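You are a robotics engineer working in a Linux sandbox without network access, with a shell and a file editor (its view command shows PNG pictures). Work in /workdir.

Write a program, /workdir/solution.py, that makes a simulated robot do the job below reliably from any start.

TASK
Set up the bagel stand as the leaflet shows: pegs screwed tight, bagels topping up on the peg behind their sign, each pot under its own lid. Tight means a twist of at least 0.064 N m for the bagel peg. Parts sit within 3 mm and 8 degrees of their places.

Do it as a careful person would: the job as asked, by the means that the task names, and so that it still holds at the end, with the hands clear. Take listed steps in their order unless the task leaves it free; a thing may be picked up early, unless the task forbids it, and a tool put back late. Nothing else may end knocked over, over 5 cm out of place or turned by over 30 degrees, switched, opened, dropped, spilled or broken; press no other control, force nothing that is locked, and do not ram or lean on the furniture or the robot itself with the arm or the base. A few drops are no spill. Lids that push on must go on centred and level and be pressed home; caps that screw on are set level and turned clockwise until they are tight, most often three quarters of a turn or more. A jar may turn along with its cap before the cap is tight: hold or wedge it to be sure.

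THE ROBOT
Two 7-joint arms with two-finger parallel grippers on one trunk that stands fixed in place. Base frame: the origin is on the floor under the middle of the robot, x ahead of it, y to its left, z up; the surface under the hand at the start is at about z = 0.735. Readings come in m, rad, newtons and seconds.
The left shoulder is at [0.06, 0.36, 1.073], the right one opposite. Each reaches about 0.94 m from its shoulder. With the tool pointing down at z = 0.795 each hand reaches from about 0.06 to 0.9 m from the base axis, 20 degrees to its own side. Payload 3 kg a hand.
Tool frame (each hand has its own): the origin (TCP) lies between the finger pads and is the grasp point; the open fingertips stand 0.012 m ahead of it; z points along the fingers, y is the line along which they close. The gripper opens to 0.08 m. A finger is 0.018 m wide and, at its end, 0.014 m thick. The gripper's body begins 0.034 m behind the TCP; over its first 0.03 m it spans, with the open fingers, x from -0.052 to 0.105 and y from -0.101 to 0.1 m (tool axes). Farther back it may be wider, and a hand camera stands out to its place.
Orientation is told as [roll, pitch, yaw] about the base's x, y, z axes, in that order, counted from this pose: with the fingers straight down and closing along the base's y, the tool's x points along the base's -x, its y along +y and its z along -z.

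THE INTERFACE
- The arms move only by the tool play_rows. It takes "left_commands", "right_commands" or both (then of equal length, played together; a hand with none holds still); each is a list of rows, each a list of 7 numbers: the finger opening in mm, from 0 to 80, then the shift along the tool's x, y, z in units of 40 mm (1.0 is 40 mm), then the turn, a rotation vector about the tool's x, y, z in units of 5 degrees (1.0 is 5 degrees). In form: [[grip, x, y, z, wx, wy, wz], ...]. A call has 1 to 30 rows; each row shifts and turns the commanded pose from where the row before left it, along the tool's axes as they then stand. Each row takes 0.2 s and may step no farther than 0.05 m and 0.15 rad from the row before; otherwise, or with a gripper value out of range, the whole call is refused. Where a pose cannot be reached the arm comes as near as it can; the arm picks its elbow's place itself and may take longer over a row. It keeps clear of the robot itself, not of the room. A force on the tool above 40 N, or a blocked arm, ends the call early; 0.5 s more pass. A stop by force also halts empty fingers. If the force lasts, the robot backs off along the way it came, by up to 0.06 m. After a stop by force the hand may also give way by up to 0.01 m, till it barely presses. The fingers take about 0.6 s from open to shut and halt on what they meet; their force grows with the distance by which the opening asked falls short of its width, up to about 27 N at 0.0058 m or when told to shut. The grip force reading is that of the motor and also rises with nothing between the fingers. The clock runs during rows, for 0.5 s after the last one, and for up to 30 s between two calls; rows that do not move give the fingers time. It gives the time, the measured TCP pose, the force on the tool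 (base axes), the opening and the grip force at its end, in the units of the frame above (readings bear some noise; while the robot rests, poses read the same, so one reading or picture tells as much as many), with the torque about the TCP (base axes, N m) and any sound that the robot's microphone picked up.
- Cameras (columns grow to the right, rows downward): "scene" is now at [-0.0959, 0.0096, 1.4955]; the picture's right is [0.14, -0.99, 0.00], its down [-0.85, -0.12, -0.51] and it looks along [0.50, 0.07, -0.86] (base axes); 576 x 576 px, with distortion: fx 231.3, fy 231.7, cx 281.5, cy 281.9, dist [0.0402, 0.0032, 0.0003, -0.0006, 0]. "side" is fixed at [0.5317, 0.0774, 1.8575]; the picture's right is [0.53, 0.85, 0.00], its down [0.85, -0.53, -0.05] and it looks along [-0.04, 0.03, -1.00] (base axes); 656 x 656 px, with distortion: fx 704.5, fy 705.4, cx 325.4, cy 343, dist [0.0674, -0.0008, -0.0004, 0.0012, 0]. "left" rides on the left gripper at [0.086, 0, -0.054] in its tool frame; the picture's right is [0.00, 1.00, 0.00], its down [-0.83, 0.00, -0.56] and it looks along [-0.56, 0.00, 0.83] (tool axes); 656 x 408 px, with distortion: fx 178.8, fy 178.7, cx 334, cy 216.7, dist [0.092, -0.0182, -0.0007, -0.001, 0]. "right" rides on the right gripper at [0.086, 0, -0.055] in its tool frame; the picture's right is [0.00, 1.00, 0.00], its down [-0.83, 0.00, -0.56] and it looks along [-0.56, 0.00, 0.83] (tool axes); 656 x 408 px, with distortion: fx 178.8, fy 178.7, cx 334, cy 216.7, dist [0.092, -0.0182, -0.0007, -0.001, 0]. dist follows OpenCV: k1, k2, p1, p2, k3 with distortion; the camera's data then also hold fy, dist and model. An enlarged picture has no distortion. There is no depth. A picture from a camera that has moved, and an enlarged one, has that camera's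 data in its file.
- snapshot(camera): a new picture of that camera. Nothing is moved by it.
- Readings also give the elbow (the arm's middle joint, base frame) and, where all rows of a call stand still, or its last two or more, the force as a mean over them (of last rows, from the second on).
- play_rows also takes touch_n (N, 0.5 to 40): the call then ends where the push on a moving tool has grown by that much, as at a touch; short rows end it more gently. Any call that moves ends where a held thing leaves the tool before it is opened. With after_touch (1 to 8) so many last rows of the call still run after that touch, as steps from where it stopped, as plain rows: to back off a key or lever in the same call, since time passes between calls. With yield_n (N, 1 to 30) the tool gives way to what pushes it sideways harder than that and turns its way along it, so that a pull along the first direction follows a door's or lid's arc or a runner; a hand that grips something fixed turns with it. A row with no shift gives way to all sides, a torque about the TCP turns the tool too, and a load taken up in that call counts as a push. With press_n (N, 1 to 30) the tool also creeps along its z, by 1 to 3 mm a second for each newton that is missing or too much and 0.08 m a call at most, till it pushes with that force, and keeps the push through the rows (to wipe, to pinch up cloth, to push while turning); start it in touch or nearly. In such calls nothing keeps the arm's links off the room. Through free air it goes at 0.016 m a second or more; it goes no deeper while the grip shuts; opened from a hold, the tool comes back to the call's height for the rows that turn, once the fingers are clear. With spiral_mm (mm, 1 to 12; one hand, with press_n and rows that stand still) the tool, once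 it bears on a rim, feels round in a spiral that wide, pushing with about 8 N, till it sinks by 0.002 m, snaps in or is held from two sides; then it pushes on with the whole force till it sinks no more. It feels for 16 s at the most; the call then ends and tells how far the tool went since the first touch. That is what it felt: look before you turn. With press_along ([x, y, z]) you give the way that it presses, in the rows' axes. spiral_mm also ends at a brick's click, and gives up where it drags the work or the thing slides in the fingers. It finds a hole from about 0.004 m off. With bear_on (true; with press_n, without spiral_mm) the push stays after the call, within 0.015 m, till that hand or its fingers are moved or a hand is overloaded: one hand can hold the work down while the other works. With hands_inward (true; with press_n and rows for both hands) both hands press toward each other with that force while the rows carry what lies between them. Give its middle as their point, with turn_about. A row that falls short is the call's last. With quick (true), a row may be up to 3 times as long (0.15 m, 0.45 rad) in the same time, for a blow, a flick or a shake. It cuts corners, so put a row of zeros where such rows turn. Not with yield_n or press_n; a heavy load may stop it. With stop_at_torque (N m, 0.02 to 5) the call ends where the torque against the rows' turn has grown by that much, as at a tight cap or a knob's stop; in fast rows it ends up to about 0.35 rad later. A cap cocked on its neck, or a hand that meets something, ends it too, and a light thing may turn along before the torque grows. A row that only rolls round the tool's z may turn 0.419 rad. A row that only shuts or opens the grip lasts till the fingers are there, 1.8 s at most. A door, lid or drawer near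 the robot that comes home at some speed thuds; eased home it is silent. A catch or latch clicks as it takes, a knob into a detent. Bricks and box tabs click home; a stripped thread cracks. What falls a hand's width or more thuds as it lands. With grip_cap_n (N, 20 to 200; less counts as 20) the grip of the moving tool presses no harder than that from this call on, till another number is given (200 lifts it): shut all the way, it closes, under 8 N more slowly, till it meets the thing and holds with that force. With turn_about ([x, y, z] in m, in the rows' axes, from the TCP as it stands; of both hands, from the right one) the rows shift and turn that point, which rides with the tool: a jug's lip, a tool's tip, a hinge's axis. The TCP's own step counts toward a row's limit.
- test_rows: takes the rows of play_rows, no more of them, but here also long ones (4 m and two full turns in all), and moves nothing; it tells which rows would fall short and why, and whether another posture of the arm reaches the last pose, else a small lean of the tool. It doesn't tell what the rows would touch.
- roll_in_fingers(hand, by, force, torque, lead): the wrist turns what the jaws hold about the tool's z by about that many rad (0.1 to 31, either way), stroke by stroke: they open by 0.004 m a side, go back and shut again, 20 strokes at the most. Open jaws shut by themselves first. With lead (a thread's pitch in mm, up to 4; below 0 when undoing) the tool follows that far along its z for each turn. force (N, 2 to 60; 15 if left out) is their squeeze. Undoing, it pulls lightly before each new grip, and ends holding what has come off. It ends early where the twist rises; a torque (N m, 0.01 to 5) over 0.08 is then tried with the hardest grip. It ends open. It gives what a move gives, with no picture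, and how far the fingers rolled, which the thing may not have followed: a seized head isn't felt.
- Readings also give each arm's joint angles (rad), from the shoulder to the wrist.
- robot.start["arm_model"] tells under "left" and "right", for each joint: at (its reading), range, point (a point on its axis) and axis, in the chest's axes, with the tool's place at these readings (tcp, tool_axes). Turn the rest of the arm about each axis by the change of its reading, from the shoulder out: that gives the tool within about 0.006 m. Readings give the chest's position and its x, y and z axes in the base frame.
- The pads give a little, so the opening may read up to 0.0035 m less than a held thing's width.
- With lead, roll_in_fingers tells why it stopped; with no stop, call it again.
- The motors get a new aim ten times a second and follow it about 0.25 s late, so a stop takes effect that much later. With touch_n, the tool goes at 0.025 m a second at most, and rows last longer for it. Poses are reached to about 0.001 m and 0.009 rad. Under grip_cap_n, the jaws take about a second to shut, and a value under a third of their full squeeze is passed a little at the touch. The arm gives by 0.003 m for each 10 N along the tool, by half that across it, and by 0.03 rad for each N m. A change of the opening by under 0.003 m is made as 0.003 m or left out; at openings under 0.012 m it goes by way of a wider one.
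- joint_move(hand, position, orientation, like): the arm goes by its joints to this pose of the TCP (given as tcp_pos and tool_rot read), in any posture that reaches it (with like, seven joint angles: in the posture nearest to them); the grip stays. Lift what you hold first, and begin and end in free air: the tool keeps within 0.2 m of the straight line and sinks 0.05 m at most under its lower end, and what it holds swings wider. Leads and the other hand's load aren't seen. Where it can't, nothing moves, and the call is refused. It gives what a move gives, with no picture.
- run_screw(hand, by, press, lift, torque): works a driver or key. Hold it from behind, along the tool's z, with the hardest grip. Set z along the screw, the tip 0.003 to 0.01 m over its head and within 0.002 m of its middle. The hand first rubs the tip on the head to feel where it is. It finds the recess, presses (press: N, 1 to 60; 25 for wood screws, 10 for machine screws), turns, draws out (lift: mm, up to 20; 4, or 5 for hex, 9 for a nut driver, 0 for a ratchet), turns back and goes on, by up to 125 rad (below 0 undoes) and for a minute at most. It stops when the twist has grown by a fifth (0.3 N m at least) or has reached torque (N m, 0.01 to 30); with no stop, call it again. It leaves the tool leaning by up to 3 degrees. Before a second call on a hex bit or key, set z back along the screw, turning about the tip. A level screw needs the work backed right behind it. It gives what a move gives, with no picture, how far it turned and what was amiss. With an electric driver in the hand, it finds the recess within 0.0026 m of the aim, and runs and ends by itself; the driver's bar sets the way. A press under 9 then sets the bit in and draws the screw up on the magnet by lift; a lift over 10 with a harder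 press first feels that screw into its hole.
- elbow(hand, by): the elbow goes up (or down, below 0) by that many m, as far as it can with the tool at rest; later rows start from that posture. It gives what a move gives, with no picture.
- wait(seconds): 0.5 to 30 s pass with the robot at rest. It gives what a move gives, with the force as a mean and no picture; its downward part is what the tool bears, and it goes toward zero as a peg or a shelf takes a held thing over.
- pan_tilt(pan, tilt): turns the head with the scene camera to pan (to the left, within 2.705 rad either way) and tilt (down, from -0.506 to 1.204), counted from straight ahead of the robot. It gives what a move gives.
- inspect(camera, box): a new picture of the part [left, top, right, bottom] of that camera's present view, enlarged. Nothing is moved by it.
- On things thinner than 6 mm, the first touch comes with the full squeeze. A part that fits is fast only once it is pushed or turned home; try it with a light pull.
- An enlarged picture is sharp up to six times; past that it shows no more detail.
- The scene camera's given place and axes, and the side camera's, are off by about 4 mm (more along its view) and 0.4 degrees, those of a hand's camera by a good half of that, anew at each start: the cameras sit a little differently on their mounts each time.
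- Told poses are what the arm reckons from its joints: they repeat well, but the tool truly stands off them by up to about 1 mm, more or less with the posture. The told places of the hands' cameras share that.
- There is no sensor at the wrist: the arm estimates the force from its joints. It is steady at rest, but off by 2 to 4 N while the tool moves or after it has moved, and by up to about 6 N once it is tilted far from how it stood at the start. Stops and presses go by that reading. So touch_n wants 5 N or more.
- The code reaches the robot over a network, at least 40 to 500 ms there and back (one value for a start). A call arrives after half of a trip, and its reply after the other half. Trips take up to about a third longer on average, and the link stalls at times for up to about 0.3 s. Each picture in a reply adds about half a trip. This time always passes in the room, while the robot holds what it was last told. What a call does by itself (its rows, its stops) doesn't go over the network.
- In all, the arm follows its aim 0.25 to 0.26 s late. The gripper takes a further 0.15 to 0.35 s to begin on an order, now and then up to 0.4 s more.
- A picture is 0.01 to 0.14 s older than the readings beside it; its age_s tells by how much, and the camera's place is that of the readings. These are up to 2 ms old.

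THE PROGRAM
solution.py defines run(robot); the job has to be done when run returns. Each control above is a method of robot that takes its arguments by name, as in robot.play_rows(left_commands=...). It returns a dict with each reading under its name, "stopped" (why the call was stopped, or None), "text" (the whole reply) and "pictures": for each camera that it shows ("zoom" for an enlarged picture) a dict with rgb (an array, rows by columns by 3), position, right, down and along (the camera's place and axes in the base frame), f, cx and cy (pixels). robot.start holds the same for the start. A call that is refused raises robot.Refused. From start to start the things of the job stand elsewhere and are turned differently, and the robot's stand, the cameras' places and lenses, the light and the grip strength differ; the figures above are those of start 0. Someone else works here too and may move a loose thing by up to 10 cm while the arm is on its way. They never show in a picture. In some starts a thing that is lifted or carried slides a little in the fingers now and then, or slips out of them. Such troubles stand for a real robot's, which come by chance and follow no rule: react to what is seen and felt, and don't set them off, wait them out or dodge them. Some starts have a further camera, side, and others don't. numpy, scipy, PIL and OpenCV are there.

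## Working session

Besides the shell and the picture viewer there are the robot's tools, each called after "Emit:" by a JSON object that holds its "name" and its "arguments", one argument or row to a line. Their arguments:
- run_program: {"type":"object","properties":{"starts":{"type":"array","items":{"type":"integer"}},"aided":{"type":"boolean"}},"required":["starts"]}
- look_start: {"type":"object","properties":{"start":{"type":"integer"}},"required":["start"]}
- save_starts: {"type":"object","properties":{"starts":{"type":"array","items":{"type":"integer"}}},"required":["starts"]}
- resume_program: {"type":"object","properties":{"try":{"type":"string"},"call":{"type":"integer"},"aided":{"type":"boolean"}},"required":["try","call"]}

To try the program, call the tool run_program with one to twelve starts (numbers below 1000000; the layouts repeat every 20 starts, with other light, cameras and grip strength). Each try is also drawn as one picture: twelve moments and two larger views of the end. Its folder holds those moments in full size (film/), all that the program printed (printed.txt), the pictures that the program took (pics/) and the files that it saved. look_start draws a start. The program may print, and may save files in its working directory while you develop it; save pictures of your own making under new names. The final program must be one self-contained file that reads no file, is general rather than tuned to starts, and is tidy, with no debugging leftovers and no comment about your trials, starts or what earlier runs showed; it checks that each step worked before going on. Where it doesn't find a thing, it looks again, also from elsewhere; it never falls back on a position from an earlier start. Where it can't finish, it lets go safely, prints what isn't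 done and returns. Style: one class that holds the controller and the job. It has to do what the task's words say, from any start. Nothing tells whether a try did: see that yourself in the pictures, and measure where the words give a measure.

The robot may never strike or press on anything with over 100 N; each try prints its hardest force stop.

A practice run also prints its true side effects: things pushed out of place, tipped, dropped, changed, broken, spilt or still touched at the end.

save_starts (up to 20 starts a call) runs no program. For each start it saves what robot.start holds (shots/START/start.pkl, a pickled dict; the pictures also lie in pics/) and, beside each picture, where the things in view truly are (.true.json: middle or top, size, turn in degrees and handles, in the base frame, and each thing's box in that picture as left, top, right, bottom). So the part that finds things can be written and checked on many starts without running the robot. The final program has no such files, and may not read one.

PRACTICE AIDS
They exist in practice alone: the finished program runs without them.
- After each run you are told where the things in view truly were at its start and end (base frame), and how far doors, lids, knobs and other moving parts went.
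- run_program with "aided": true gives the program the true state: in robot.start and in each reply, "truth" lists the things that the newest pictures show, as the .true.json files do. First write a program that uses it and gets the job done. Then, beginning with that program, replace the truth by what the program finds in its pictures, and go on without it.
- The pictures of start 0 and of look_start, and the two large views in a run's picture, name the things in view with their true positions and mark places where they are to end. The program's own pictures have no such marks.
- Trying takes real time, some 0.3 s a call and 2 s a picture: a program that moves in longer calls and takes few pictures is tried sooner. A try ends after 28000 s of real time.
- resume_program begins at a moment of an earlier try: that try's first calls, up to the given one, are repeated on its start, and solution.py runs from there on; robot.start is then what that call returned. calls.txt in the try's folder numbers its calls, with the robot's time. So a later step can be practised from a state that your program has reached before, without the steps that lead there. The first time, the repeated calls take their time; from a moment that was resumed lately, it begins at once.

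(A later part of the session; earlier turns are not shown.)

```bash
cd /workdir; cat dev/job.py; cat b.sh
```

```text
# ---------------------------------------------------------------- the job

FLAVOURS = ("sesame", "poppy", "onion")
POT_COLOURS = ("blue", "green")
SLOT_DEPTH, WELL_DEPTH = 10, 6

# The ways to hold each kind of thing: the hand's turn against it (degrees), its width there and the
# height of the fingertips over its foot (mm).
GRIPS = {"peg": [(0, 13, 71)], "bagel": [(0, 60, 5)], "sign": [(90, 50, 20), (90, 50, 25), (0, 10, 20)],
         "pot": [(0, 48, 17)], "lid": [(0, 15, 13)]}
TILTS = (0, -12, 12, -22, 22, -32, 32, -42)
BAGEL_GRIP = 56 * MM  # holds a bagel with about 4 N
PEG_TORQUE = 0.12
ROOMY = 12 * MM


def new_thing(kind, colour, pose=None):
    return Record(kind=kind, shape=SHAPES[kind], colour=colour, pose=pose, flavour=None, rough=True, placed=False)


def middle_of(thing):
    return apply(thing.pose, thing.shape.height / 2 * UP)


def top_of(thing):
    return apply(thing.pose, thing.shape.hull)[:, 2].max()


def table_grid(xs, ys):
    return np.dstack(np.meshgrid(xs, ys, TABLE)).reshape(-1, 3)


def resting_turns(kind):
    if kind == "leaflet":
        return [spin(yaw * DEG * UP) @ spin([58.5 * DEG, 0, 0]) for yaw in range(-130, -49, 8)]
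    span = {"board": 180, "sign": 180, "tray": 90}.get(kind, 1)
    return [spin(yaw * DEG * UP) for yaw in range(0, span, 15)]


def grasps_of(kind, tilt):
    """The tool's poses in a thing's own frame, with the thing's width between the fingers."""
    rise = 12 * np.cos(tilt) + 7 * abs(np.sin(tilt))
    return [(tool_pose((tips + rise) * MM * UP, turn * DEG, tilt), width * MM) for turn, width, tips in GRIPS[kind]]


class BagelStand:
    """The controller of both arms and the cameras, and the job that they do."""

    def __init__(self, robot):
        self.robot, self.state = robot, robot.start
        self.opening = {hand: 80 * MM for hand in SIDES}
        self.cameras = {}
        for name in ("scene", *SIDES):
            picture = robot.start["pictures"][name]
            mount = inverse(self.tool(name)) @ self.camera_pose(picture)
            self.cameras[name] = Record(lens=picture, told=mount, mount=mount, table=None)
        self.leaflet, self.board, self.tray = (new_thing(kind, kind) for kind in FIXTURES)
        self.parts = ([new_thing("bagel", "dough") for _ in range(9)]
                      + [new_thing(kind, colour) for kind in ("pot", "lid") for colour in POT_COLOURS]
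                      + [new_thing("peg", "beech") for _ in range(3)]
                      + [new_thing("sign", flavour) for flavour in FLAVOURS])
        self.table = self.outline = self.bare = self.load = self.busy_hand = None
        self.beyond_reach = []

    # ------------------------------------------------------------ moving

    def note(self, *words):
        pass

    def call(self, control, **arguments):
        reply = getattr(self.robot, control)(**arguments)
        if "left_tcp_pos" in reply:
            self.state = reply
            if self.load:
                self.load.thing.pose = self.tool(self.load.hand) @ inverse(self.load.grasp)
        return reply

    def tool(self, hand):
        if hand not in SIDES:
            return np.eye(4)
        return frame(Rotation.from_euler("xyz", self.state[hand + "_tool_rot"]).as_matrix() @ DOWN,
                     self.state[hand + "_tcp_pos"])

    def move(self, hand, poses, pace=0.048, **options):
        """Takes the hand through the poses; returns why it was stopped, if it was."""
        while True:
            rows = make_rows(self.tool(hand), poses[:24], self.opening[hand], pace)
            for first in range(0, len(rows), 30):
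                stopped = self.call("play_rows", **{hand + "_commands": rows[first:first + 30]}, **options)["stopped"]
                if stopped:
                    return stopped
            poses = poses[24:]
            if not poses:
                return None

    def move_freely(self, hand, poses):
        stopped = self.move(hand, poses)
        if stopped:
            raise RuntimeError(f"the {hand} hand was stopped: {stopped}")
        if length(self.tool(hand)[:3, 3] - poses[-1][:3, 3]) > 10 * MM:
            raise RuntimeError(f"the {hand} hand fell short")

    def settle(self, hand, pose):
        for _ in range(3):
            self.move_freely(hand, [pose])
            if length(self.tool(hand)[:2, 3] - pose[:2, 3]) < 0.3 * MM:
                return

    def set_fingers(self, hand, opening):
        self.opening[hand] = min(opening, 80 * MM)
        self.call("play_rows", **{hand + "_commands": [[self.opening[hand] / MM, 0, 0, 0, 0, 0, 0]]})

    def travel(self, hand, goal):
        """Takes the hand and its load to the goal, no higher than it takes to pass well over everything."""
        pieces, points = hand_pieces(self.opening[hand]), self.obstacles()
        if self.load and self.load.hand == hand:
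            hull = self.load.thing.shape.hull
            box = np.array(np.meshgrid(*zip(hull.min(0), hull.max(0)))).reshape(3, -1).T
            pieces.append(convex(apply(inverse(self.load.grasp), box)))
        path = swing(hand, self.tool(hand), goal)
        ends = [clearance(hand, pose, pieces, points, TABLE) for pose in (path[0], goal)]
        margins = np.full(len(path), 20 * MM)
        for index, pose in enumerate(path):
            for end, gap in zip((path[0], goal), ends):
                margins[index] = min(margins[index], gap - MM + length(pose[:3, 3] - end[:3, 3]) / 5)
        heights = []
        for pose, margin in zip(path, margins):
            while pose[2, 3] < 1.1 and clearance(hand, pose, pieces, points, TABLE) < margin:
                pose = shifted(pose, 10 * MM * UP)
            heights.append(pose[2, 3])
        needed = np.pad(np.where(heights > np.array([pose[2, 3] for pose in path]), heights, 0), 1)
        heights = np.max([heights, needed[:-2], needed[2:]], axis=0)
        heights = np.minimum(np.maximum.accumulate(heights), np.maximum.accumulate(heights[::-1])[::-1])
        raised = [shifted(pose, (height - pose[2, 3]) * UP) for pose, height in zip(path, heights)]
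        self.move_freely(hand, [pose for pose in raised[:1] if pose[2, 3] > path[0][2, 3]] + raised[1:]
                         + [goal] * int(raised[-1][2, 3] > goal[2, 3] + MM))

    def rest(self, hand):
        if length(self.tool(hand)[:3, 3] - REST[hand][:3, 3]) > 0.02:
            self.travel(hand, REST[hand])

    def make_way_for(self, hand):
        self.busy_hand = hand
        self.rest("left" if hand == "right" else "right")

    def reaches(self, hand, tool):
        """Asks the arm itself whether it can get to this pose."""
        path = swing(hand, self.tool(hand), shifted(tool, 0.08 * UP))
        rows = make_rows(self.tool(hand), path[1::3] + [path[-1], tool], self.opening[hand], 1.0, 1.0)
        return "every row is in reach" in self.call("test_rows", **{hand + "_commands": rows})["text"]

    # ------------------------------------------------------------ seeing

    @staticmethod
    def camera_pose(picture):
        axes = np.array([picture["right"], picture["down"], picture["along"]]).T
        return frame(Rotation.from_matrix(axes).as_matrix(), picture["position"])

    def look(self, name, point, radius):
        """An enlarged picture of what lies within the radius of a point."""
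        camera = self.cameras[name]
        size = np.array(camera.lens["rgb"].shape[1::-1])
        local = apply(inverse(self.tool(name) @ camera.mount), point)
        half = np.clip(camera.lens["f"] * radius / length(local) / size[0], 1 / 12, 1 / 2) * size
        middle = camera.lens["f"] * local[:2] / max(local[2], 0.01) + [camera.lens["cx"], camera.lens["cy"]]
        middle = np.clip(middle, half, size - half)
        picture = self.call("inspect", camera=name,
                            box=np.r_[middle - half, middle + half].astype(int).tolist())["pictures"]["zoom"]
        tool = self.camera_pose(picture) @ inverse(camera.told)
        view = Record(image=np.log(cv2.GaussianBlur(picture["rgb"].astype(np.float32), (0, 0), 0.8) + 12),
                      pose=tool @ camera.mount, tool=tool, focal=picture["f"],
                      centre=np.array([picture["cx"], picture["cy"]]), maps={}, table=self.outline,
                      fingers=hand_pieces(self.state[name + "_gripper_width"])[:7] if name in SIDES else [])
        if camera.table is not None:
            view.tones = tones(view.image) - camera.table
        return view

    def learn_table_tone(self, name, views, points):
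        self.cameras[name].table = commonest_tone(views, points)
        for view in views:
            view.tones = tones(view.image) - self.cameras[name].table

    def things(self, *but):
        return [thing for thing in (self.leaflet, self.board, self.tray, *self.parts)
                if thing.pose is not None and not any(thing is other for other in but)]

    def around(self, thing):
        return [other for other in self.things(thing, self.tray)
                if other.kind in FIXTURES or length(middle_of(other) - middle_of(thing)) < 0.25]

    def support(self, points):
        """The height of the table, the tray or the board under these points."""
        heights = np.full(points.shape[:-1], TABLE)
        for base in (self.tray, self.board):
            if base.pose is not None:
                over = (np.abs(apply(inverse(base.pose), points)) < base.shape.hull.max(0))[..., :2].all(-1)
                heights[over] = TABLE + base.shape.height
        return heights

    def spots(self, step, centre=None, radius=None):
        """A grid of points on the table: all over it, or round a centre."""
        low, high = (self.table.corners.min(0), self.table.corners.max(0)) if centre is None else (
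            centre - radius, centre + radius)
        grid = table_grid(np.arange(low[0], high[0], step), np.arange(low[1], high[1], step))
        return grid[distance_to_pieces([self.table], grid) < 0]

    def locate(self, views, thing, radius=None):
        """Finds a thing by its colour and edges: within the radius of where it was, or anywhere on the table."""
        step = 20 * MM if thing.kind in FIXTURES else 6 * MM
        spots = self.spots(step) if radius is None else self.spots(step, middle_of(thing), radius)
        if thing.kind not in FIXTURES:
            spots[:, 2] = self.support(spots)
        found = []
        for view in views:
            seen = spots[in_picture(view, project(view, spots))]
            if len(seen):
                evidence = evidence_for(view, thing, self.things(thing))
                found.append((view, *best_match(view, thing, evidence, resting_turns(thing.kind), seen, step)))
        view, pose, match = max(found, key=lambda entry: entry[2], default=(None, None, 0))
        if match < (0.2 if thing.kind in FIXTURES else 0.3):
            return False
        trials = []
        for turn in (0, np.pi) if thing.kind == "board" else (0,):
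            trial = new_thing(thing.kind, thing.colour, pose @ upright((0, 0, 0), turn))
            others = [other for other in self.around(trial) if other is not thing]
            share = fit_edges([view], trial, others, [step, step, 0.3 * MM], [0, 0, 5 * DEG], step)
            trials.append((share, trial.pose))
        share, pose = max(trials, key=lambda entry: entry[0])
        self.note("locate", thing.kind, thing.colour, float(match), float(share), pose[:3, 3])
        if share < 0.45:
            return False
        thing.pose, thing.rough = pose, not view.fingers
        return True

    def survey(self):
        """Finds the table and all that is on it with the head's camera."""
        for hand in SIDES:
            self.move_freely(hand, [shifted(self.tool(hand), (REST[hand][2, 3] - self.tool(hand)[2, 3]) * UP)])
            self.rest(hand)
        wide = self.look("scene", np.array([0.6, 0.17, TABLE]), 0.75)
        ahead = table_grid(np.linspace(0.45, 0.9, 25), np.linspace(-0.4, 0.8, 50))
        self.learn_table_tone("scene", [wide], ahead)
        green = cv2.morphologyEx((likeness(wide, "table") > 0.5).astype(np.uint8), cv2.MORPH_OPEN, np.ones((3, 3)))
        outline = max(cv2.findContours(green, cv2.RETR_EXTERNAL, cv2.CHAIN_APPROX_SIMPLE)[0], key=cv2.contourArea)
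        corners = cv2.approxPolyDP(cv2.convexHull(outline), 2, True)[:, 0].astype(float)
        self.outline = wide.table = on_level(wide, corners, TABLE)
        self.table = convex(np.vstack([self.outline - UP, self.outline + UP]))
        spots = self.spots(15 * MM)
        self.bare = spots[sample(cv2.erode(green, np.ones((7, 7))), project(wide, spots)[None])[0] > 0]
        for fixture in (self.leaflet, self.board, self.tray):
            self.locate([wide], fixture)
        views = [self.look("scene", np.array([0.58, y, TABLE]), 0.38) for y in (-0.13, 0.2, 0.52)]
        for part in self.parts:
            self.locate(views, part)
        for bagel in self.parts[:9]:
            for view in views if bagel.pose is not None else ():
                bagel.flavour = topping_of(view, bagel, self.around(bagel)) or bagel.flavour
        return wide, views

    def vantage(self, hand, point, height, twist):
        """A free pose in reach from which the hand's camera sees the point, with the wrist turned so."""
        inward = unit((SHOULDERS[hand] - point) * [1, 1, 0])
        yaw = bearing(-inward) + twist - SIDES[hand] * 45 * DEG
        ahead = 0.675 * (height + 0.054) - 0.086
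        tool = tool_pose(point + height * UP - ahead * np.array([np.cos(yaw), np.sin(yaw), 0]), yaw)
        pieces, points = hand_pieces(80 * MM), self.obstacles()
        for _ in range(25):
            if in_reach(hand, tool) and clearance(hand, tool, pieces, points, TABLE) > 25 * MM:
                break
            tool = shifted(tool, 0.02 * inward * np.sign(length(wrist_of(hand, tool)) - 0.3))
        return tool

    def calibrate(self, hand):
        """Looks at the board from three sides, which tells its pose and how the camera sits on the hand."""
        self.make_way_for(hand)
        views = []
        for turn, height in ((45, 0.17), (-10, 0.13), (100, 0.13))[::1]:
            self.travel(hand, self.vantage(hand, middle_of(self.board), height, SIDES[hand] * turn * DEG))
            views.append(self.look(hand, middle_of(self.board), 0.26))
        self.learn_table_tone(hand, views, self.bare)
        share = 0
        for reach in (8 * MM, 2 * MM):
            share = fit_edges(views, self.board, self.around(self.board), [8 * MM, 8 * MM, 0.3 * MM],
                              [0, 0, 2 * DEG], reach, mount=[3 * MM] * 3 + [0.4 * DEG, 0.4 * DEG, 0])
        self.cameras[hand].mount = inverse(views[0].tool) @ views[0].pose
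        return share, views

    def loose(self):
        return [part for part in self.parts if not part.placed and not (self.load and self.load.thing is part)]

    def refresh(self, view):
        """Brings the loose things in a hand's picture up to date."""
        strayed = []
< truncated lines 297-327 >
...  raise RuntimeError(f"the {thing.kind} does not sit in the fingers as it should")
        self.load.grasp = inverse(thing.pose) @ view.tool

    # ------------------------------------------------------------ planning

    def obstacles(self, *but):
        held = [self.load.thing] if self.load else []
        points = np.vstack([np.zeros((0, 3))] + [apply(thing.pose, thing.shape.cloud)
                                                 for thing in self.things(self.tray, *held, *but)])
        return points[points[:, 2] > TABLE + 5 * MM]

    def site(self, thing, pose):
        """A pose of a thing, with what the hand has to keep clear of there."""
        floor = self.support(pose[None, :3, 3])[0]
        under = [other for other in self.parts if other.placed and length(other.pose[:2, 3] - pose[:2, 3]) < 10 * MM]
        points = self.obstacles(thing, *under)
        return Record(pose=pose, floor=floor,
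                      points=points[(length(points[:, :2] - pose[:2, 3]) < 0.33) & (points[:, 2] > floor + MM)])

    def best_tool(self, hand, kind, site, grasp, opening):
        """The merit (zero at best) and the pose of the tool that holds a thing at a site with the most room."""
        pieces, twist, choices = hand_pieces(opening), twist_of(hand, self.tool(hand)), []
        for turn in range(0, 360, 180 if kind == "sign" else 15):
            tool = site.pose @ upright((0, 0, 0), turn * DEG) @ grasp
            if in_reach(hand, tool) and in_reach(hand, shifted(tool, 0.08 * UP)) and not any(
                    hand == other and np.allclose(tool, pose, atol=0.02) for other, pose in self.beyond_reach):
                strain = max(length(wrist_of(hand, tool)) - 0.685, 0) / 0.01 + (twist_of(hand, tool) / 2.4) ** 8
                choices.append((strain + abs(twist_of(hand, tool) - twist) / 1.5 + (1 + tool[2, 2]) * 25, tool))
        best = (-np.inf, None)
        for cost, tool in sorted(choices, key=lambda choice: choice[0]):
            if -cost > best[0]:
                room = clearance(hand, tool, pieces, site.points, site.floor)
                merit = -cost - 15 * max(1 - room / ROOMY, 0) ** 2
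                if room > 1.5 * MM and merit > best[0]:
                    best = (merit, tool)
        return best

    def holds(self, thing, site, room, tilts=TILTS):
        """For each hand and grasp that can be used at a site: its merit, its tool pose and the thing's width."""
        found = {}
        for hand in SIDES:
            for tilt in tilts:
                for index, (grasp, width) in enumerate(grasps_of(thing.kind, tilt * DEG)):
                    merit, tool = self.best_tool(hand, thing.kind, site, grasp, width + 2 * room)
                    if tool is not None:
                        found[hand, tilt, index] = Record(merit=merit - index / 4, hand=hand, tool=tool, width=width)
        return found

    def best_transfer(self, picks, puts):
        plans = [Record(merit=pick.merit + puts[key].merit - (pick.hand != self.busy_hand), pick=pick, put=puts[key])
                 for key, pick in picks.items() if key in puts]
        return max(plans, key=lambda plan: plan.merit, default=Record(merit=-np.inf))

    def free_spots(self, thing, towards):
        """Bare places on the table with room for the thing, those on the way to a point first."""
        spots = self.spots(25 * MM)
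        spots = spots[(distance_to_pieces([self.table], spots) < -50 * MM)
                      & np.all([length((spots - shoulder)[:, :2]) < 0.77 for shoulder in SHOULDERS.values()], axis=0)]
        points = np.vstack([self.obstacles(thing), apply(self.tray.pose, self.tray.shape.cloud)])
        room = cKDTree(points[:, :2]).query(spots[:, :2])[0]
        spots, room = spots[room > 45 * MM], room[room > 45 * MM]
        detour = length(spots - middle_of(thing)) + length(spots - towards) / 2
        return spots[np.argsort(detour - 6 * np.minimum(room, 0.08))]

    def plan(self, thing, step):
        """How to bring a thing to its place: at once, or by way of a spot from where that can be done."""
        picks = self.holds(thing, self.site(thing, thing.pose), 8 * MM)
        goal = self.board.pose @ step.release
        puts = self.holds(thing, self.site(thing, goal), 4 * MM, TILTS[:1] if thing.kind == "peg" else TILTS)
        best = self.best_transfer(picks, puts)
        best.via = None
        for spot in self.free_spots(thing, goal[:3, 3])[:24:3] if best.merit < -10 and picks and puts else ():
            for turn in resting_turns(thing.kind)[::2]:
                site = self.site(thing, frame(turn, spot))
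                halts = self.holds(thing, site, 8 * MM)
                plan = self.best_transfer(picks, halts)
                plan.merit += self.best_transfer(halts, puts).merit - 3
                if plan.merit > best.merit:
                    best, plan.via = plan, site.pose
            if best.merit > -10:
                break
        best.thing = thing
        return best

    # ------------------------------------------------------------ handling

    def fetch(self, step):
        """Takes up a thing for this step; returns the plan for it."""
        plan = max((self.plan(thing, step) for thing in self.candidates(step)), key=lambda plan: plan.merit)
        thing = plan.thing
        for _ in range(4):
            if plan.merit == -np.inf:
                raise RuntimeError(f"no hand can bring the {thing.kind} to its place")
            hand, tool = plan.pick.hand, plan.pick.tool
            self.note("plan", hand, float(plan.merit), "via", None if plan.via is None else plan.via[:2, 3], "pick", tool[:3, 3], twist_of(hand, tool) / DEG, np.arccos(-tool[2, 2]) / DEG,
                      "put", plan.put.tool[:3, 3], twist_of(hand, plan.put.tool) / DEG)
            self.make_way_for(hand)
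            self.opening[hand] = plan.pick.width + 16 * MM
            clear = top_of(thing) + 14 * MM - tool[2, 3]
            self.travel(hand, shifted(tool, (clear + 55 * MM) * UP))
            view = self.look(hand, middle_of(thing), 0.18)
            self.refresh(view)
            if not (self.locate([view], thing, 0.012) or self.locate([view], thing, 0.13)):
                thing.pose = None
                raise RuntimeError(f"the {thing.kind} is not where it was")
            if thing.kind == "bagel":
                for bagel in self.loose():
                    if bagel.kind == "bagel" and bagel.pose is not None:
                        bagel.flavour = topping_of(view, bagel, self.around(bagel)) or bagel.flavour
                if thing.flavour != step.flavour:
                    raise RuntimeError("that bagel has another topping")
            plan = self.plan(thing, step)
            if plan.merit > -np.inf and plan.pick.hand == hand and self.is_close(plan.pick.tool, tool, 15 * MM, 20 * DEG):
                if self.close_in(plan, clear):
                    return plan
                plan = self.plan(thing, step)
        raise RuntimeError(f"the {thing.kind} could not be taken")

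    @staticmethod
    def is_close(pose, other, shift, turn):
        return length(pose[:3, 3] - other[:3, 3]) < shift and length(spin_of(pose[:3, :3].T @ other[:3, :3])) < turn

    def close_in(self, plan, clear):
        """From above a thing: looks once more from close by, then goes down, grips it and lifts it."""
        hand, thing = plan.pick.hand, plan.thing
        grasp = inverse(thing.pose) @ plan.pick.tool
        self.opening[hand] = plan.pick.width + 16 * MM
        self.move_freely(hand, [shifted(plan.pick.tool, (clear + 6 * MM) * UP)])
        view = self.look(hand, middle_of(thing), 0.085)
        if not self.locate([view], thing, 0.006) or length(apply(thing.pose, grasp[:3, 3]) - plan.pick.tool[:3, 3]) > 5 * MM:
            self.move_freely(hand, [shifted(self.tool(hand), 50 * MM * UP)])
            return False
        tool = frame(plan.pick.tool[:3, :3], apply(thing.pose, grasp[:3, 3]))
        stopped = self.move(hand, [shifted(tool, clear * UP), tool], touch_n=6)
        if stopped:
            raise RuntimeError(f"the fingers met something on the way to the {thing.kind}")
        self.load = Record(hand=hand, thing=thing, width=plan.pick.width, grasp=inverse(thing.pose) @ self.tool(hand))
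        self.set_fingers(hand, BAGEL_GRIP if thing.kind == "bagel" else 0)
        self.note("grip", self.state[hand + "_gripper_width"], self.state[hand + "_gripper_force"], (self.tool(hand)[:3, 3] - tool[:3, 3]) / MM)
        self.check_hold()
        self.move_freely(hand, [shifted(self.tool(hand), 30 * MM * UP)])
        self.check_hold()
        return True

    def check_hold(self):
        width, force = (self.state[self.load.hand + reading] for reading in ("_gripper_width", "_gripper_force"))
        if not (-4.5 * MM < width - self.load.width < 2.5 * MM and force > 1.2):
            raise RuntimeError(f"the fingers do not hold the {self.load.thing.kind}")

    def tool_for(self, goal):
        """The tool's pose that brings the load to the goal with the least turn."""
        thing = self.load.thing
        turn = wrap(2 * (yaw_of(thing.pose) - yaw_of(goal))) / 2 if thing.kind == "sign" else 0
        return upright(goal[:3, 3], yaw_of(thing.pose) - turn) @ self.load.grasp

    def let_go(self):
        hand, width = self.load.hand, self.state[self.load.hand + "_gripper_width"]
        self.load = None
        self.set_fingers(hand, width + 10 * MM)

    def set_down(self, plan):
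        """Stands the load on the table at the spot on its way."""
        hand = self.load.hand
        self.travel(hand, shifted(plan.put.tool, 30 * MM * UP))
        self.check_hold()
        self.measure_load(self.look(hand, middle_of(plan.thing), 0.085))
        tool = self.tool_for(plan.via)
        self.move_freely(hand, [shifted(tool, 8 * MM * UP)])
        self.move(hand, [shifted(tool, -0.5 * MM * UP)], touch_n=5)
        self.let_go()
        plan.thing.pose = upright(np.r_[plan.thing.pose[:2, 3], plan.via[2, 3]], yaw_of(plan.thing.pose))
        self.back_off(hand, plan.thing)

    def back_off(self, hand, thing):
        tool = self.tool(hand)
        self.move_freely(hand, [shifted(tool, (top_of(thing) + 40 * MM - tool[2, 3]) * UP)])

    def aim(self, step):
        """Measures the load and the board in one picture; returns the tool's pose that joins them."""
        hand = self.load.hand
        self.check_hold()
        entry = apply(self.board.pose, step.release[:3, 3] + step.depth * UP)
        view = self.look(hand, (entry + middle_of(self.load.thing)) / 2, 0.12)
        self.measure_load(view)
        return self.tool_for(self.measure_board(view, entry) @ step.release)

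    def insert(self, plan, step):
        """Lowers the load into its place."""
        hand = self.load.hand
        self.travel(hand, shifted(plan.put.tool, (step.depth + 22 * MM) * UP))
        for _ in range(4):
            tool = self.aim(step)
            self.settle(hand, shifted(tool, (step.depth + 5 * MM) * UP))
            if step.kind in ("peg", "sign"):
                tool = self.aim(step)
                self.settle(hand, shifted(tool, (step.depth + 2 * MM) * UP))
            self.note("entry", (self.tool(hand)[:3, 3] - tool[:3, 3]) / MM, spin_of(self.tool(hand)[:3, :3] @ tool[:3, :3].T) / DEG)
            stopped = self.move(hand, [shifted(tool, -0.5 * MM * UP)], pace=0.004, touch_n=5)
            self.note("seated", stopped, (self.tool(hand)[:3, 3] - tool[:3, 3]) / MM, self.state[hand + "_force"])
            if self.tool(hand)[2, 3] - tool[2, 3] < (step.depth + 3 * MM if step.kind == "peg" else 3 * MM):
                return
            self.move_freely(hand, [shifted(self.tool(hand), (tool[2, 3] + step.depth + 15 * MM - self.tool(hand)[2, 3]) * UP)])
        raise RuntimeError(f"the {step.kind} does not go into its place")

    def offset_from_place(self, hand, thing, step):
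        """Looks at a thing that was put in its place; returns its pose against that place."""
        thing.pose = self.board.pose @ step.place @ upright((0, 0, 0), 0)
        view = self.look(hand, middle_of(thing), 0.12)
        goal = self.measure_board(view, middle_of(thing)) @ step.place
        thing.pose = goal
        share = fit_edges([view], thing, self.around(thing), [2 * MM, 2 * MM, 3 * MM], [2 * DEG] * 3, 6 * MM)
        offset = inverse(goal) @ thing.pose
        self.note("placed", step.name, float(share), match_of(view, thing, self.things(thing)), offset[:3, 3] / MM, spin_of(offset[:3, :3]) / DEG)
        return offset

    def screw(self, hand, thing, step):
        for _ in range(4):
            reply = self.call("roll_in_fingers", hand=hand, by=20, torque=PEG_TORQUE, lead=1.0)
            self.note("roll", self.tool(hand)[:3, 3], reply["text"][:200].replace("\n", " "))
            if "twist" in reply["text"]:
                break
        self.load = None
        self.set_fingers(hand, 30 * MM)

    # ------------------------------------------------------------ the steps

    def candidates(self, step):
        return [thing for thing in self.loose() if thing.pose is not None and thing.kind == step.kind
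                and step.label in (thing.colour, thing.flavour)]

    def steps(self):
        def step(kind, label, place, rise, depth, drop=0):
            return Record(kind=kind, label=label, flavour=label, name=f"{label} {kind}", depth=depth * MM,
                          place=upright(place + rise * MM * UP), release=upright(place + (rise + drop) * MM * UP))

        steps = [step("peg", "beech", stud, 0, 9) for stud in STUDS]
        for rise in (13, 33, 53):
            drop = max(48 - rise, 0.5)
            steps += [step("bagel", flavour, stud, rise, 96 - rise - drop, drop) for flavour, stud in zip(FLAVOURS, STUDS)]
        steps += [step("sign", flavour, slot, -SLOT_DEPTH, SLOT_DEPTH) for flavour, slot in zip(FLAVOURS, SLOTS)]
        steps += [step("pot", colour, well, -WELL_DEPTH, WELL_DEPTH) for colour, well in zip(POT_COLOURS, WELLS)]
        return steps + [step("lid", colour, well, 28 - WELL_DEPTH, 6) for colour, well in zip(POT_COLOURS, WELLS)]

    def do_step(self, step):
        self.note("STEP", step.name)
        while True:
            plan = self.fetch(step)
            hand, thing = plan.pick.hand, plan.thing
            if plan.via is None:
                break
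            self.set_down(plan)
        self.insert(plan, step)
        if step.kind == "peg":
            self.screw(hand, thing, step)
        else:
            self.let_go()
        thing.pose, thing.placed = self.board.pose @ step.place, True
        tool = self.tool(hand)
        self.move_freely(hand, [shifted(tool, (max(top_of(thing), tool[2, 3]) + 50 * MM - tool[2, 3]) * UP)])
        self.offset_from_place(hand, thing, step)
#!/bin/bash
# b.sh extra...  -> solution.py
cd /workdir; cat dev/geo.py dev/vis.py dev/find.py dev/arm.py dev/job.py "$@" > solution.py; python -c "import ast;ast.parse(open('/workdir/solution.py').read())"
```

```bash
cd /workdir; cat runs/008_start107/log.txt | cut -c1-220 | tail -70; echo ------; cat runs/008_start103/log.txt | cut -c1-220 | tail -50
```

```text
5 t=12 locate board board 0.7925 0.9933 [0.5146 0.1719 0.7349]
5 t=12 locate tray tray 0.7266 0.8741 [0.4696 0.5197 0.7349]
8 t=12 locate bagel dough 0.912 0.7833 [0.3899 0.4203 0.742 ]
8 t=12 locate bagel dough 0.9215 0.8 [0.5549 0.5275 0.742 ]
8 t=12 locate bagel dough 0.8542 0.8 [0.5647 0.4405 0.742 ]
8 t=12 locate bagel dough 0.898 0.8 [0.5447 0.6146 0.742 ]
8 t=12 locate bagel dough 0.9018 0.8 [0.3798 0.5072 0.742 ]
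8 t=12 locate bagel dough 0.913 0.8 [0.4772 0.4304 0.742 ]
8 t=12 locate bagel dough 0.8286 0.8261 [0.4668 0.5172 0.742 ]
8 t=12 locate bagel dough 0.8988 0.8 [0.4572 0.6044 0.742 ]
8 t=12 locate bagel dough 0.825 0.8 [0.3697 0.594  0.742 ]
8 t=12 locate pot blue 0.6809 0.6875 [ 0.4577 -0.2023  0.735 ]
8 t=12 locate pot green 0.7064 0.6897 [ 0.4683 -0.05    0.735 ]
8 t=12 locate lid blue 0.9403 0.8382 [ 0.3865 -0.0652  0.735 ]
8 t=12 locate lid green 0.6636 0.8029 [ 0.3779 -0.1692  0.735 ]
8 t=12 locate peg beech 0.7451 0.8848 [ 0.685  -0.2548  0.735 ]
8 t=12 locate peg beech 0.7503 0.8364 [ 0.7163 -0.1402  0.735 ]
8 t=12 locate peg beech 0.7226 0.8476 [ 0.715  -0.0314  0.735 ]
8 t=12 locate sign sesame 0.9199 0.8435 [ 0.5213 -0.1441  0.735 ]
8 t=12 locate sign poppy 0.8175 0.9478 [ 0.6097 -0.1063  0.735 ]
8 t=12 locate sign onion 0.4126 0.913 [ 0.6026 -0.0588  0.735 ]
22 t=51 STEP beech peg
22 t=51 plan right -0.1988 via None pick [ 0.715  -0.0314  0.818 ] -101.8422 0.0 put [0.4167 0.0963 0.8419] -102.7409
24 t=54 locate peg beech 0.6193 0.7041 [ 0.6766 -0.2573  0.735 ]
24 t=54 locate peg beech 0.8103 0.7062 [ 0.707  -0.1396  0.735 ]
24 t=54 locate peg beech 0.8633 0.8025 [ 0.7065 -0.0334  0.7349]
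24 t=54 locate sign poppy 0.7639 0.8174 [ 0.6012 -0.1083  0.7349]
24 t=54 locate sign onion 0.4476 1.0 [ 0.5947 -0.0605  0.735 ]
24 t=54 locate peg beech 0.8631 0.8025 [ 0.7065 -0.0334  0.7349]
26 t=57 locate peg beech 0.8028 0.7888 [ 0.7066 -0.0334  0.7349]
28 t=61 grip 0.012 39.5 [-0.0908 -0.4196 -1.1619]
31 t=64 load 0.9825 0.5928 [-0.3268  0.1455 -0.2512] [-0.2216 -1.5473  0.0553]
31 t=64 board 0.8283 [ 0.5168 -0.2832 -0.1441] 0.057
35 t=68 load 0.9918 0.7148 [-0.2009 -0.0236  0.3529] [-0.0098 -0.3134  0.0341]
35 t=68 board 0.7674 [ 0.005   0.0652 -0.1025] 0.0009
38 t=72 entry [-0.6299 -0.2324 11.4   ] [-0.008  -0.0843 -0.0094]
39 t=73 play_rows STOPPED stopped in row 3 (right hand): the force on the tool changed by as much as was asked; the commanded pose now lies on the row's line, as far along as the tool got None
39 t=73 seated stopped in row 3 (right hand): the force on the tool changed by as much as was asked; the commanded pose now lies on the row's line, as far along as the tool got [-0.7299 -0.3324  3.8   ] [0.0, -1.1, 0.1]
40 t=134 roll [0.42   0.0942 0.8433] time: 134.3 left_tcp_pos: [0.3002, 0.6796, 1.1504] left_tool_rot: [0.002, -0.002, 0.002] left_force: [0.0, -0.7, 0.5] left_mean force: [0.02, -0.66, 0.37] left_torque: [-0.02, 0.12, 0
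41 t=168 roll_in_fingers STOPPED the twist at the wrist rose to the torque asked for None
41 t=168 roll [0.4192 0.0939 0.8441] time: 168.5 left_tcp_pos: [0.3002, 0.6796, 1.1504] left_tool_rot: [0.002, -0.002, 0.002] left_force: [-0.2, 0.0, -0.4] left_mean force: [-0.19, 0.06, -0.46] left_torque: [-0.19, 0.02,
44 t=171 board 0.9119 [ 0.4389 -0.4849 -0.2599] 0.261
44 t=171 placed beech peg 0.9012 (np.float64(0.7271426514316074), np.float64(1.0)) [-0.4806 -1.7057  1.2462] [-0.6695 -0.6408 -0.001 ]
44 t=171 STEP beech peg
44 t=171 plan right -0.0783 via None pick [ 0.6766 -0.2573  0.818 ] -69.1153 0.0 put [0.453  0.1888 0.842 ] -74.8321
46 t=175 locate peg beech 0.5862 0.775 [ 0.7078 -0.143   0.7349]
46 t=175 locate peg beech 0.8454 0.8012 [ 0.6757 -0.2568  0.7349]
48 t=177 locate peg beech 0.8852 0.8075 [ 0.6769 -0.2571  0.7349]
50 t=181 grip 0.0122 39.6 [ 0.1255  0.1893 -1.0704]
53 t=186 load 0.9825 0.7889 [-0.2429  0.071   0.2492] [ 0.1198 -1.6301  0.0626]
53 t=186 board 0.8432 [-0.1122 -0.2029 -0.1047] 0.043
55 t=188 load 0.9754 0.7906 [-0.175   0.0312  0.249 ] [-0.0666 -0.4476 -0.0099]
55 t=188 board 0.8546 [-0.1573  0.2399 -0.0367] -0.0182
56 t=190 entry [ 0.0467  0.0896 10.7523] [ 0.2035 -0.3018 -0.0015]
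57 t=191 play_rows STOPPED stopped in row 3 (right hand): the force on the tool changed by as much as was asked; the commanded pose now lies on the row's line, as far along as the tool got None
57 t=191 seated stopped in row 3 (right hand): the force on the tool changed by as much as was asked; the commanded pose now lies on the row's line, as far along as the tool got [ 0.1467 -0.9104  3.4523] [-2.3, -3.2, -3.
58 t=253 roll [0.456  0.1898 0.8481] time: 252.7 left_tcp_pos: [0.3002, 0.6796, 1.1504] left_tool_rot: [0.002, -0.002, 0.002] left_force: [0.1, -1.0, -1.8] left_mean force: [0.11, -0.99, -1.8] left_torque: [-0.01, 0.11, 
59 t=290 roll_in_fingers STOPPED the twist at the wrist rose to the torque asked for None
59 t=290 roll [0.4561 0.1893 0.848 ] time: 290.2 left_tcp_pos: [0.3002, 0.6796, 1.1504] left_tool_rot: [0.002, -0.002, 0.002] left_force: [0.5, -0.8, -0.8] left_mean force: [0.35, -0.75, -0.88] left_torque: [0.01, 0.05, 
62 t=293 board 0.9825 [ 1.3181  1.0051 -0.3119] -0.3105
62 t=293 placed beech peg 0.9753 (np.float64(0.9105802366524711), np.float64(1.0)) [-0.2005 -1.584   1.289 ] [-0.8469 -0.4671  0.0193]
62 t=293 STEP sesame bagel
62 t=293 plan left -1.0882 via None pick [0.5647 0.4405 0.759 ] -9.0668 0.0 put [0.4188 0.0966 0.824 ] -14.4358
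66 t=305 locate bagel dough 0.6457 0.9167 [0.5477 0.527  0.7421]
66 t=305 locate bagel dough 0.8919 0.8276 [0.5569 0.44   0.7421]
66 t=305 locate bagel dough 0.9006 0.8113 [0.4698 0.4302 0.7422]
66 t=305 locate bagel dough 0.8927 0.8276 [0.5569 0.44   0.7421]
68 t=308 locate bagel dough 0.8915 0.6833 [0.5567 0.44   0.7421]
70 t=312 grip 0.0568 3.7 [-0.7168 -0.0304 -0.037 ]
71 t=313 TROUBLE the fingers do not hold the bagel
------
8 t=9 locate pot blue 0.6644 0.662 [ 0.6325 -0.0769  0.735 ]
8 t=9 locate pot green 0.7085 0.6181 [0.6354 0.0036 0.735 ]
8 t=9 locate lid blue 0.9533 0.8815 [0.509  0.0625 0.735 ]
8 t=9 locate lid green 0.8951 0.8963 [ 0.5244 -0.0262  0.735 ]
8 t=9 locate peg beech 0.8283 0.9146 [0.8634 0.027  0.735 ]
8 t=9 locate peg beech 0.8041 0.8902 [0.8818 0.0917 0.735 ]
8 t=9 locate peg beech 0.8023 0.9329 [ 0.7522 -0.1252  0.735 ]
8 t=9 locate sign sesame 0.9713 0.8908 [ 0.7547 -0.0066  0.735 ]
8 t=9 locate sign poppy 0.8857 0.8609 [ 0.6842 -0.1876  0.735 ]
8 t=9 locate sign onion 0.7559 0.8435 [0.5797 0.064  0.735 ]
22 t=46 STEP beech peg
22 t=46 plan right -4.3443 via [0.6852 0.0821] pick [ 0.7522 -0.1252  0.818 ] -93.8316 nan put [0.6852 0.0821 0.818 ] -95.2646
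24 t=50 locate peg beech 0.4279 0.9067 [0.8471 0.0359 0.7349]
24 t=50 locate peg beech 0.9035 0.7722 [ 0.7379 -0.1135  0.7349]
24 t=50 locate sign sesame 0.8313 0.9762 [0.7396 0.0034 0.735 ]
24 t=50 locate sign poppy 0.5998 0.9565 [ 0.67   -0.1747  0.7349]
24 t=50 locate peg beech 0.9015 0.7785 [ 0.7379 -0.1135  0.7349]
24 t=50 plan right -4.2191 via [0.6852 0.0821] pick [ 0.7379 -0.1135  0.8179] -95.8859 0.0 put [0.6852 0.0821 0.818 ] -95.2646
26 t=52 locate peg beech 0.8739 0.8137 [ 0.7364 -0.1128  0.7349]
28 t=54 locate peg beech 0.9 0.8261 [ 0.7377 -0.1135  0.7348]
30 t=58 grip 0.0121 41.0 [-0.4738  0.4262  0.263 ]
33 t=61 load 0.9921 0.9072 [-0.8754 -0.004   1.4712] [ 4.5230e-01 -1.1908e+00  1.1000e-03]
37 t=65 plan left -1.0599 via None pick [0.6848 0.0817 0.818 ] -5.9258 0.0 put [0.5444 0.3554 0.842 ] -11.0746
42 t=80 locate pot blue 0.4851 0.6718 [ 0.6201 -0.0661  0.7349]
42 t=80 locate pot green 0.5721 0.8 [0.6241 0.0134 0.735 ]
42 t=80 locate lid blue 0.4204 0.7636 [0.5005 0.0714 0.735 ]
42 t=80 locate lid green 0.7141 0.8889 [ 0.5152 -0.0161  0.735 ]
42 t=80 locate peg beech 0.6007 0.9727 [0.8654 0.1007 0.7349]
42 t=80 locate sign onion 0.6748 0.713 [0.5696 0.0725 0.7349]
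42 t=80 locate peg beech 0.8458 0.8086 [0.684  0.0829 0.7349]
44 t=82 locate peg beech 0.8626 0.8025 [0.6842 0.081  0.7349]
46 t=86 grip 0.0121 41.1 [-0.2638 -0.0933  0.3191]
49 t=89 load 0.9474 0.9413 [ 0.5907 -0.1146  0.7655] [-0.2338 -0.0948 -0.0135]
49 t=89 board 0.7865 [ 0.7768 -0.5241 -0.0828] -0.0038
52 t=91 load 0.9593 0.9427 [-0.4315 -0.0315  0.6235] [ 1.1000e-03 -1.4403e+00  1.4850e-01]
52 t=91 board 0.785 [-0.0385 -0.0689 -0.0774] 0.0952
55 t=94 entry [ 0.7302  0.512  10.8138] [-0.0698 -0.1859 -0.0171]
56 t=95 play_rows STOPPED stopped in row 3 (left hand): the force on the tool changed by as much as was asked; the commanded pose now lies on the row's line, as far along as the tool got None
56 t=95 seated stopped in row 3 (left hand): the force on the tool changed by as much as was asked; the commanded pose now lies on the row's line, as far along as the tool got [ 0.1302 -0.588   5.9138] [-0.4, 2.5, -1.1]
57 t=157 roll [0.5444 0.3528 0.8471] time: 156.7 left_tcp_pos: [0.5444, 0.3528, 0.8471] left_tool_rot: [-0.009, -0.026, 2.838] left_force: [0.3, 2.1, 1.1] left_mean force: [0.21, 2.2, 1.13] left_torque: [-0.34, 0.1, 0.05
58 t=193 roll_in_fingers STOPPED the twist at the wrist rose to the torque asked for None
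58 t=193 roll [0.5441 0.3526 0.8468] time: 193.3 left_tcp_pos: [0.5441, 0.3526, 0.8468] left_tool_rot: [-0.016, -0.007, -2.354] left_force: [0.4, -0.1, -1.4] left_mean force: [0.28, -0.03, -1.34] left_torque: [-0.05, 0.0
61 t=196 board 1.0 [-0.756  -0.6347  0.3329] 0.115
61 t=196 placed beech peg 0.9383 (np.float64(0.9516784210490249), np.float64(1.0)) [ 0.1419 -1.7211  0.5099] [-0.7402  0.5726  0.0172]
61 t=196 STEP beech peg
61 t=196 plan left -8.6207 via [0.6852 0.0821] pick [0.8654 0.1007 0.8197] -116.2846 22.0 put [0.6852 0.0821 0.8197] -92.4958
63 t=199 locate peg beech 0.7594 0.6709 [0.8665 0.0994 0.7349]
65 t=201 locate peg beech 0.7575 0.7898 [0.8667 0.0996 0.7349]
67 t=204 grip 0.012 40.8 [ 0.5124 -0.0359  0.1849]
68 t=205 TROUBLE the fingers do not hold the peg
```

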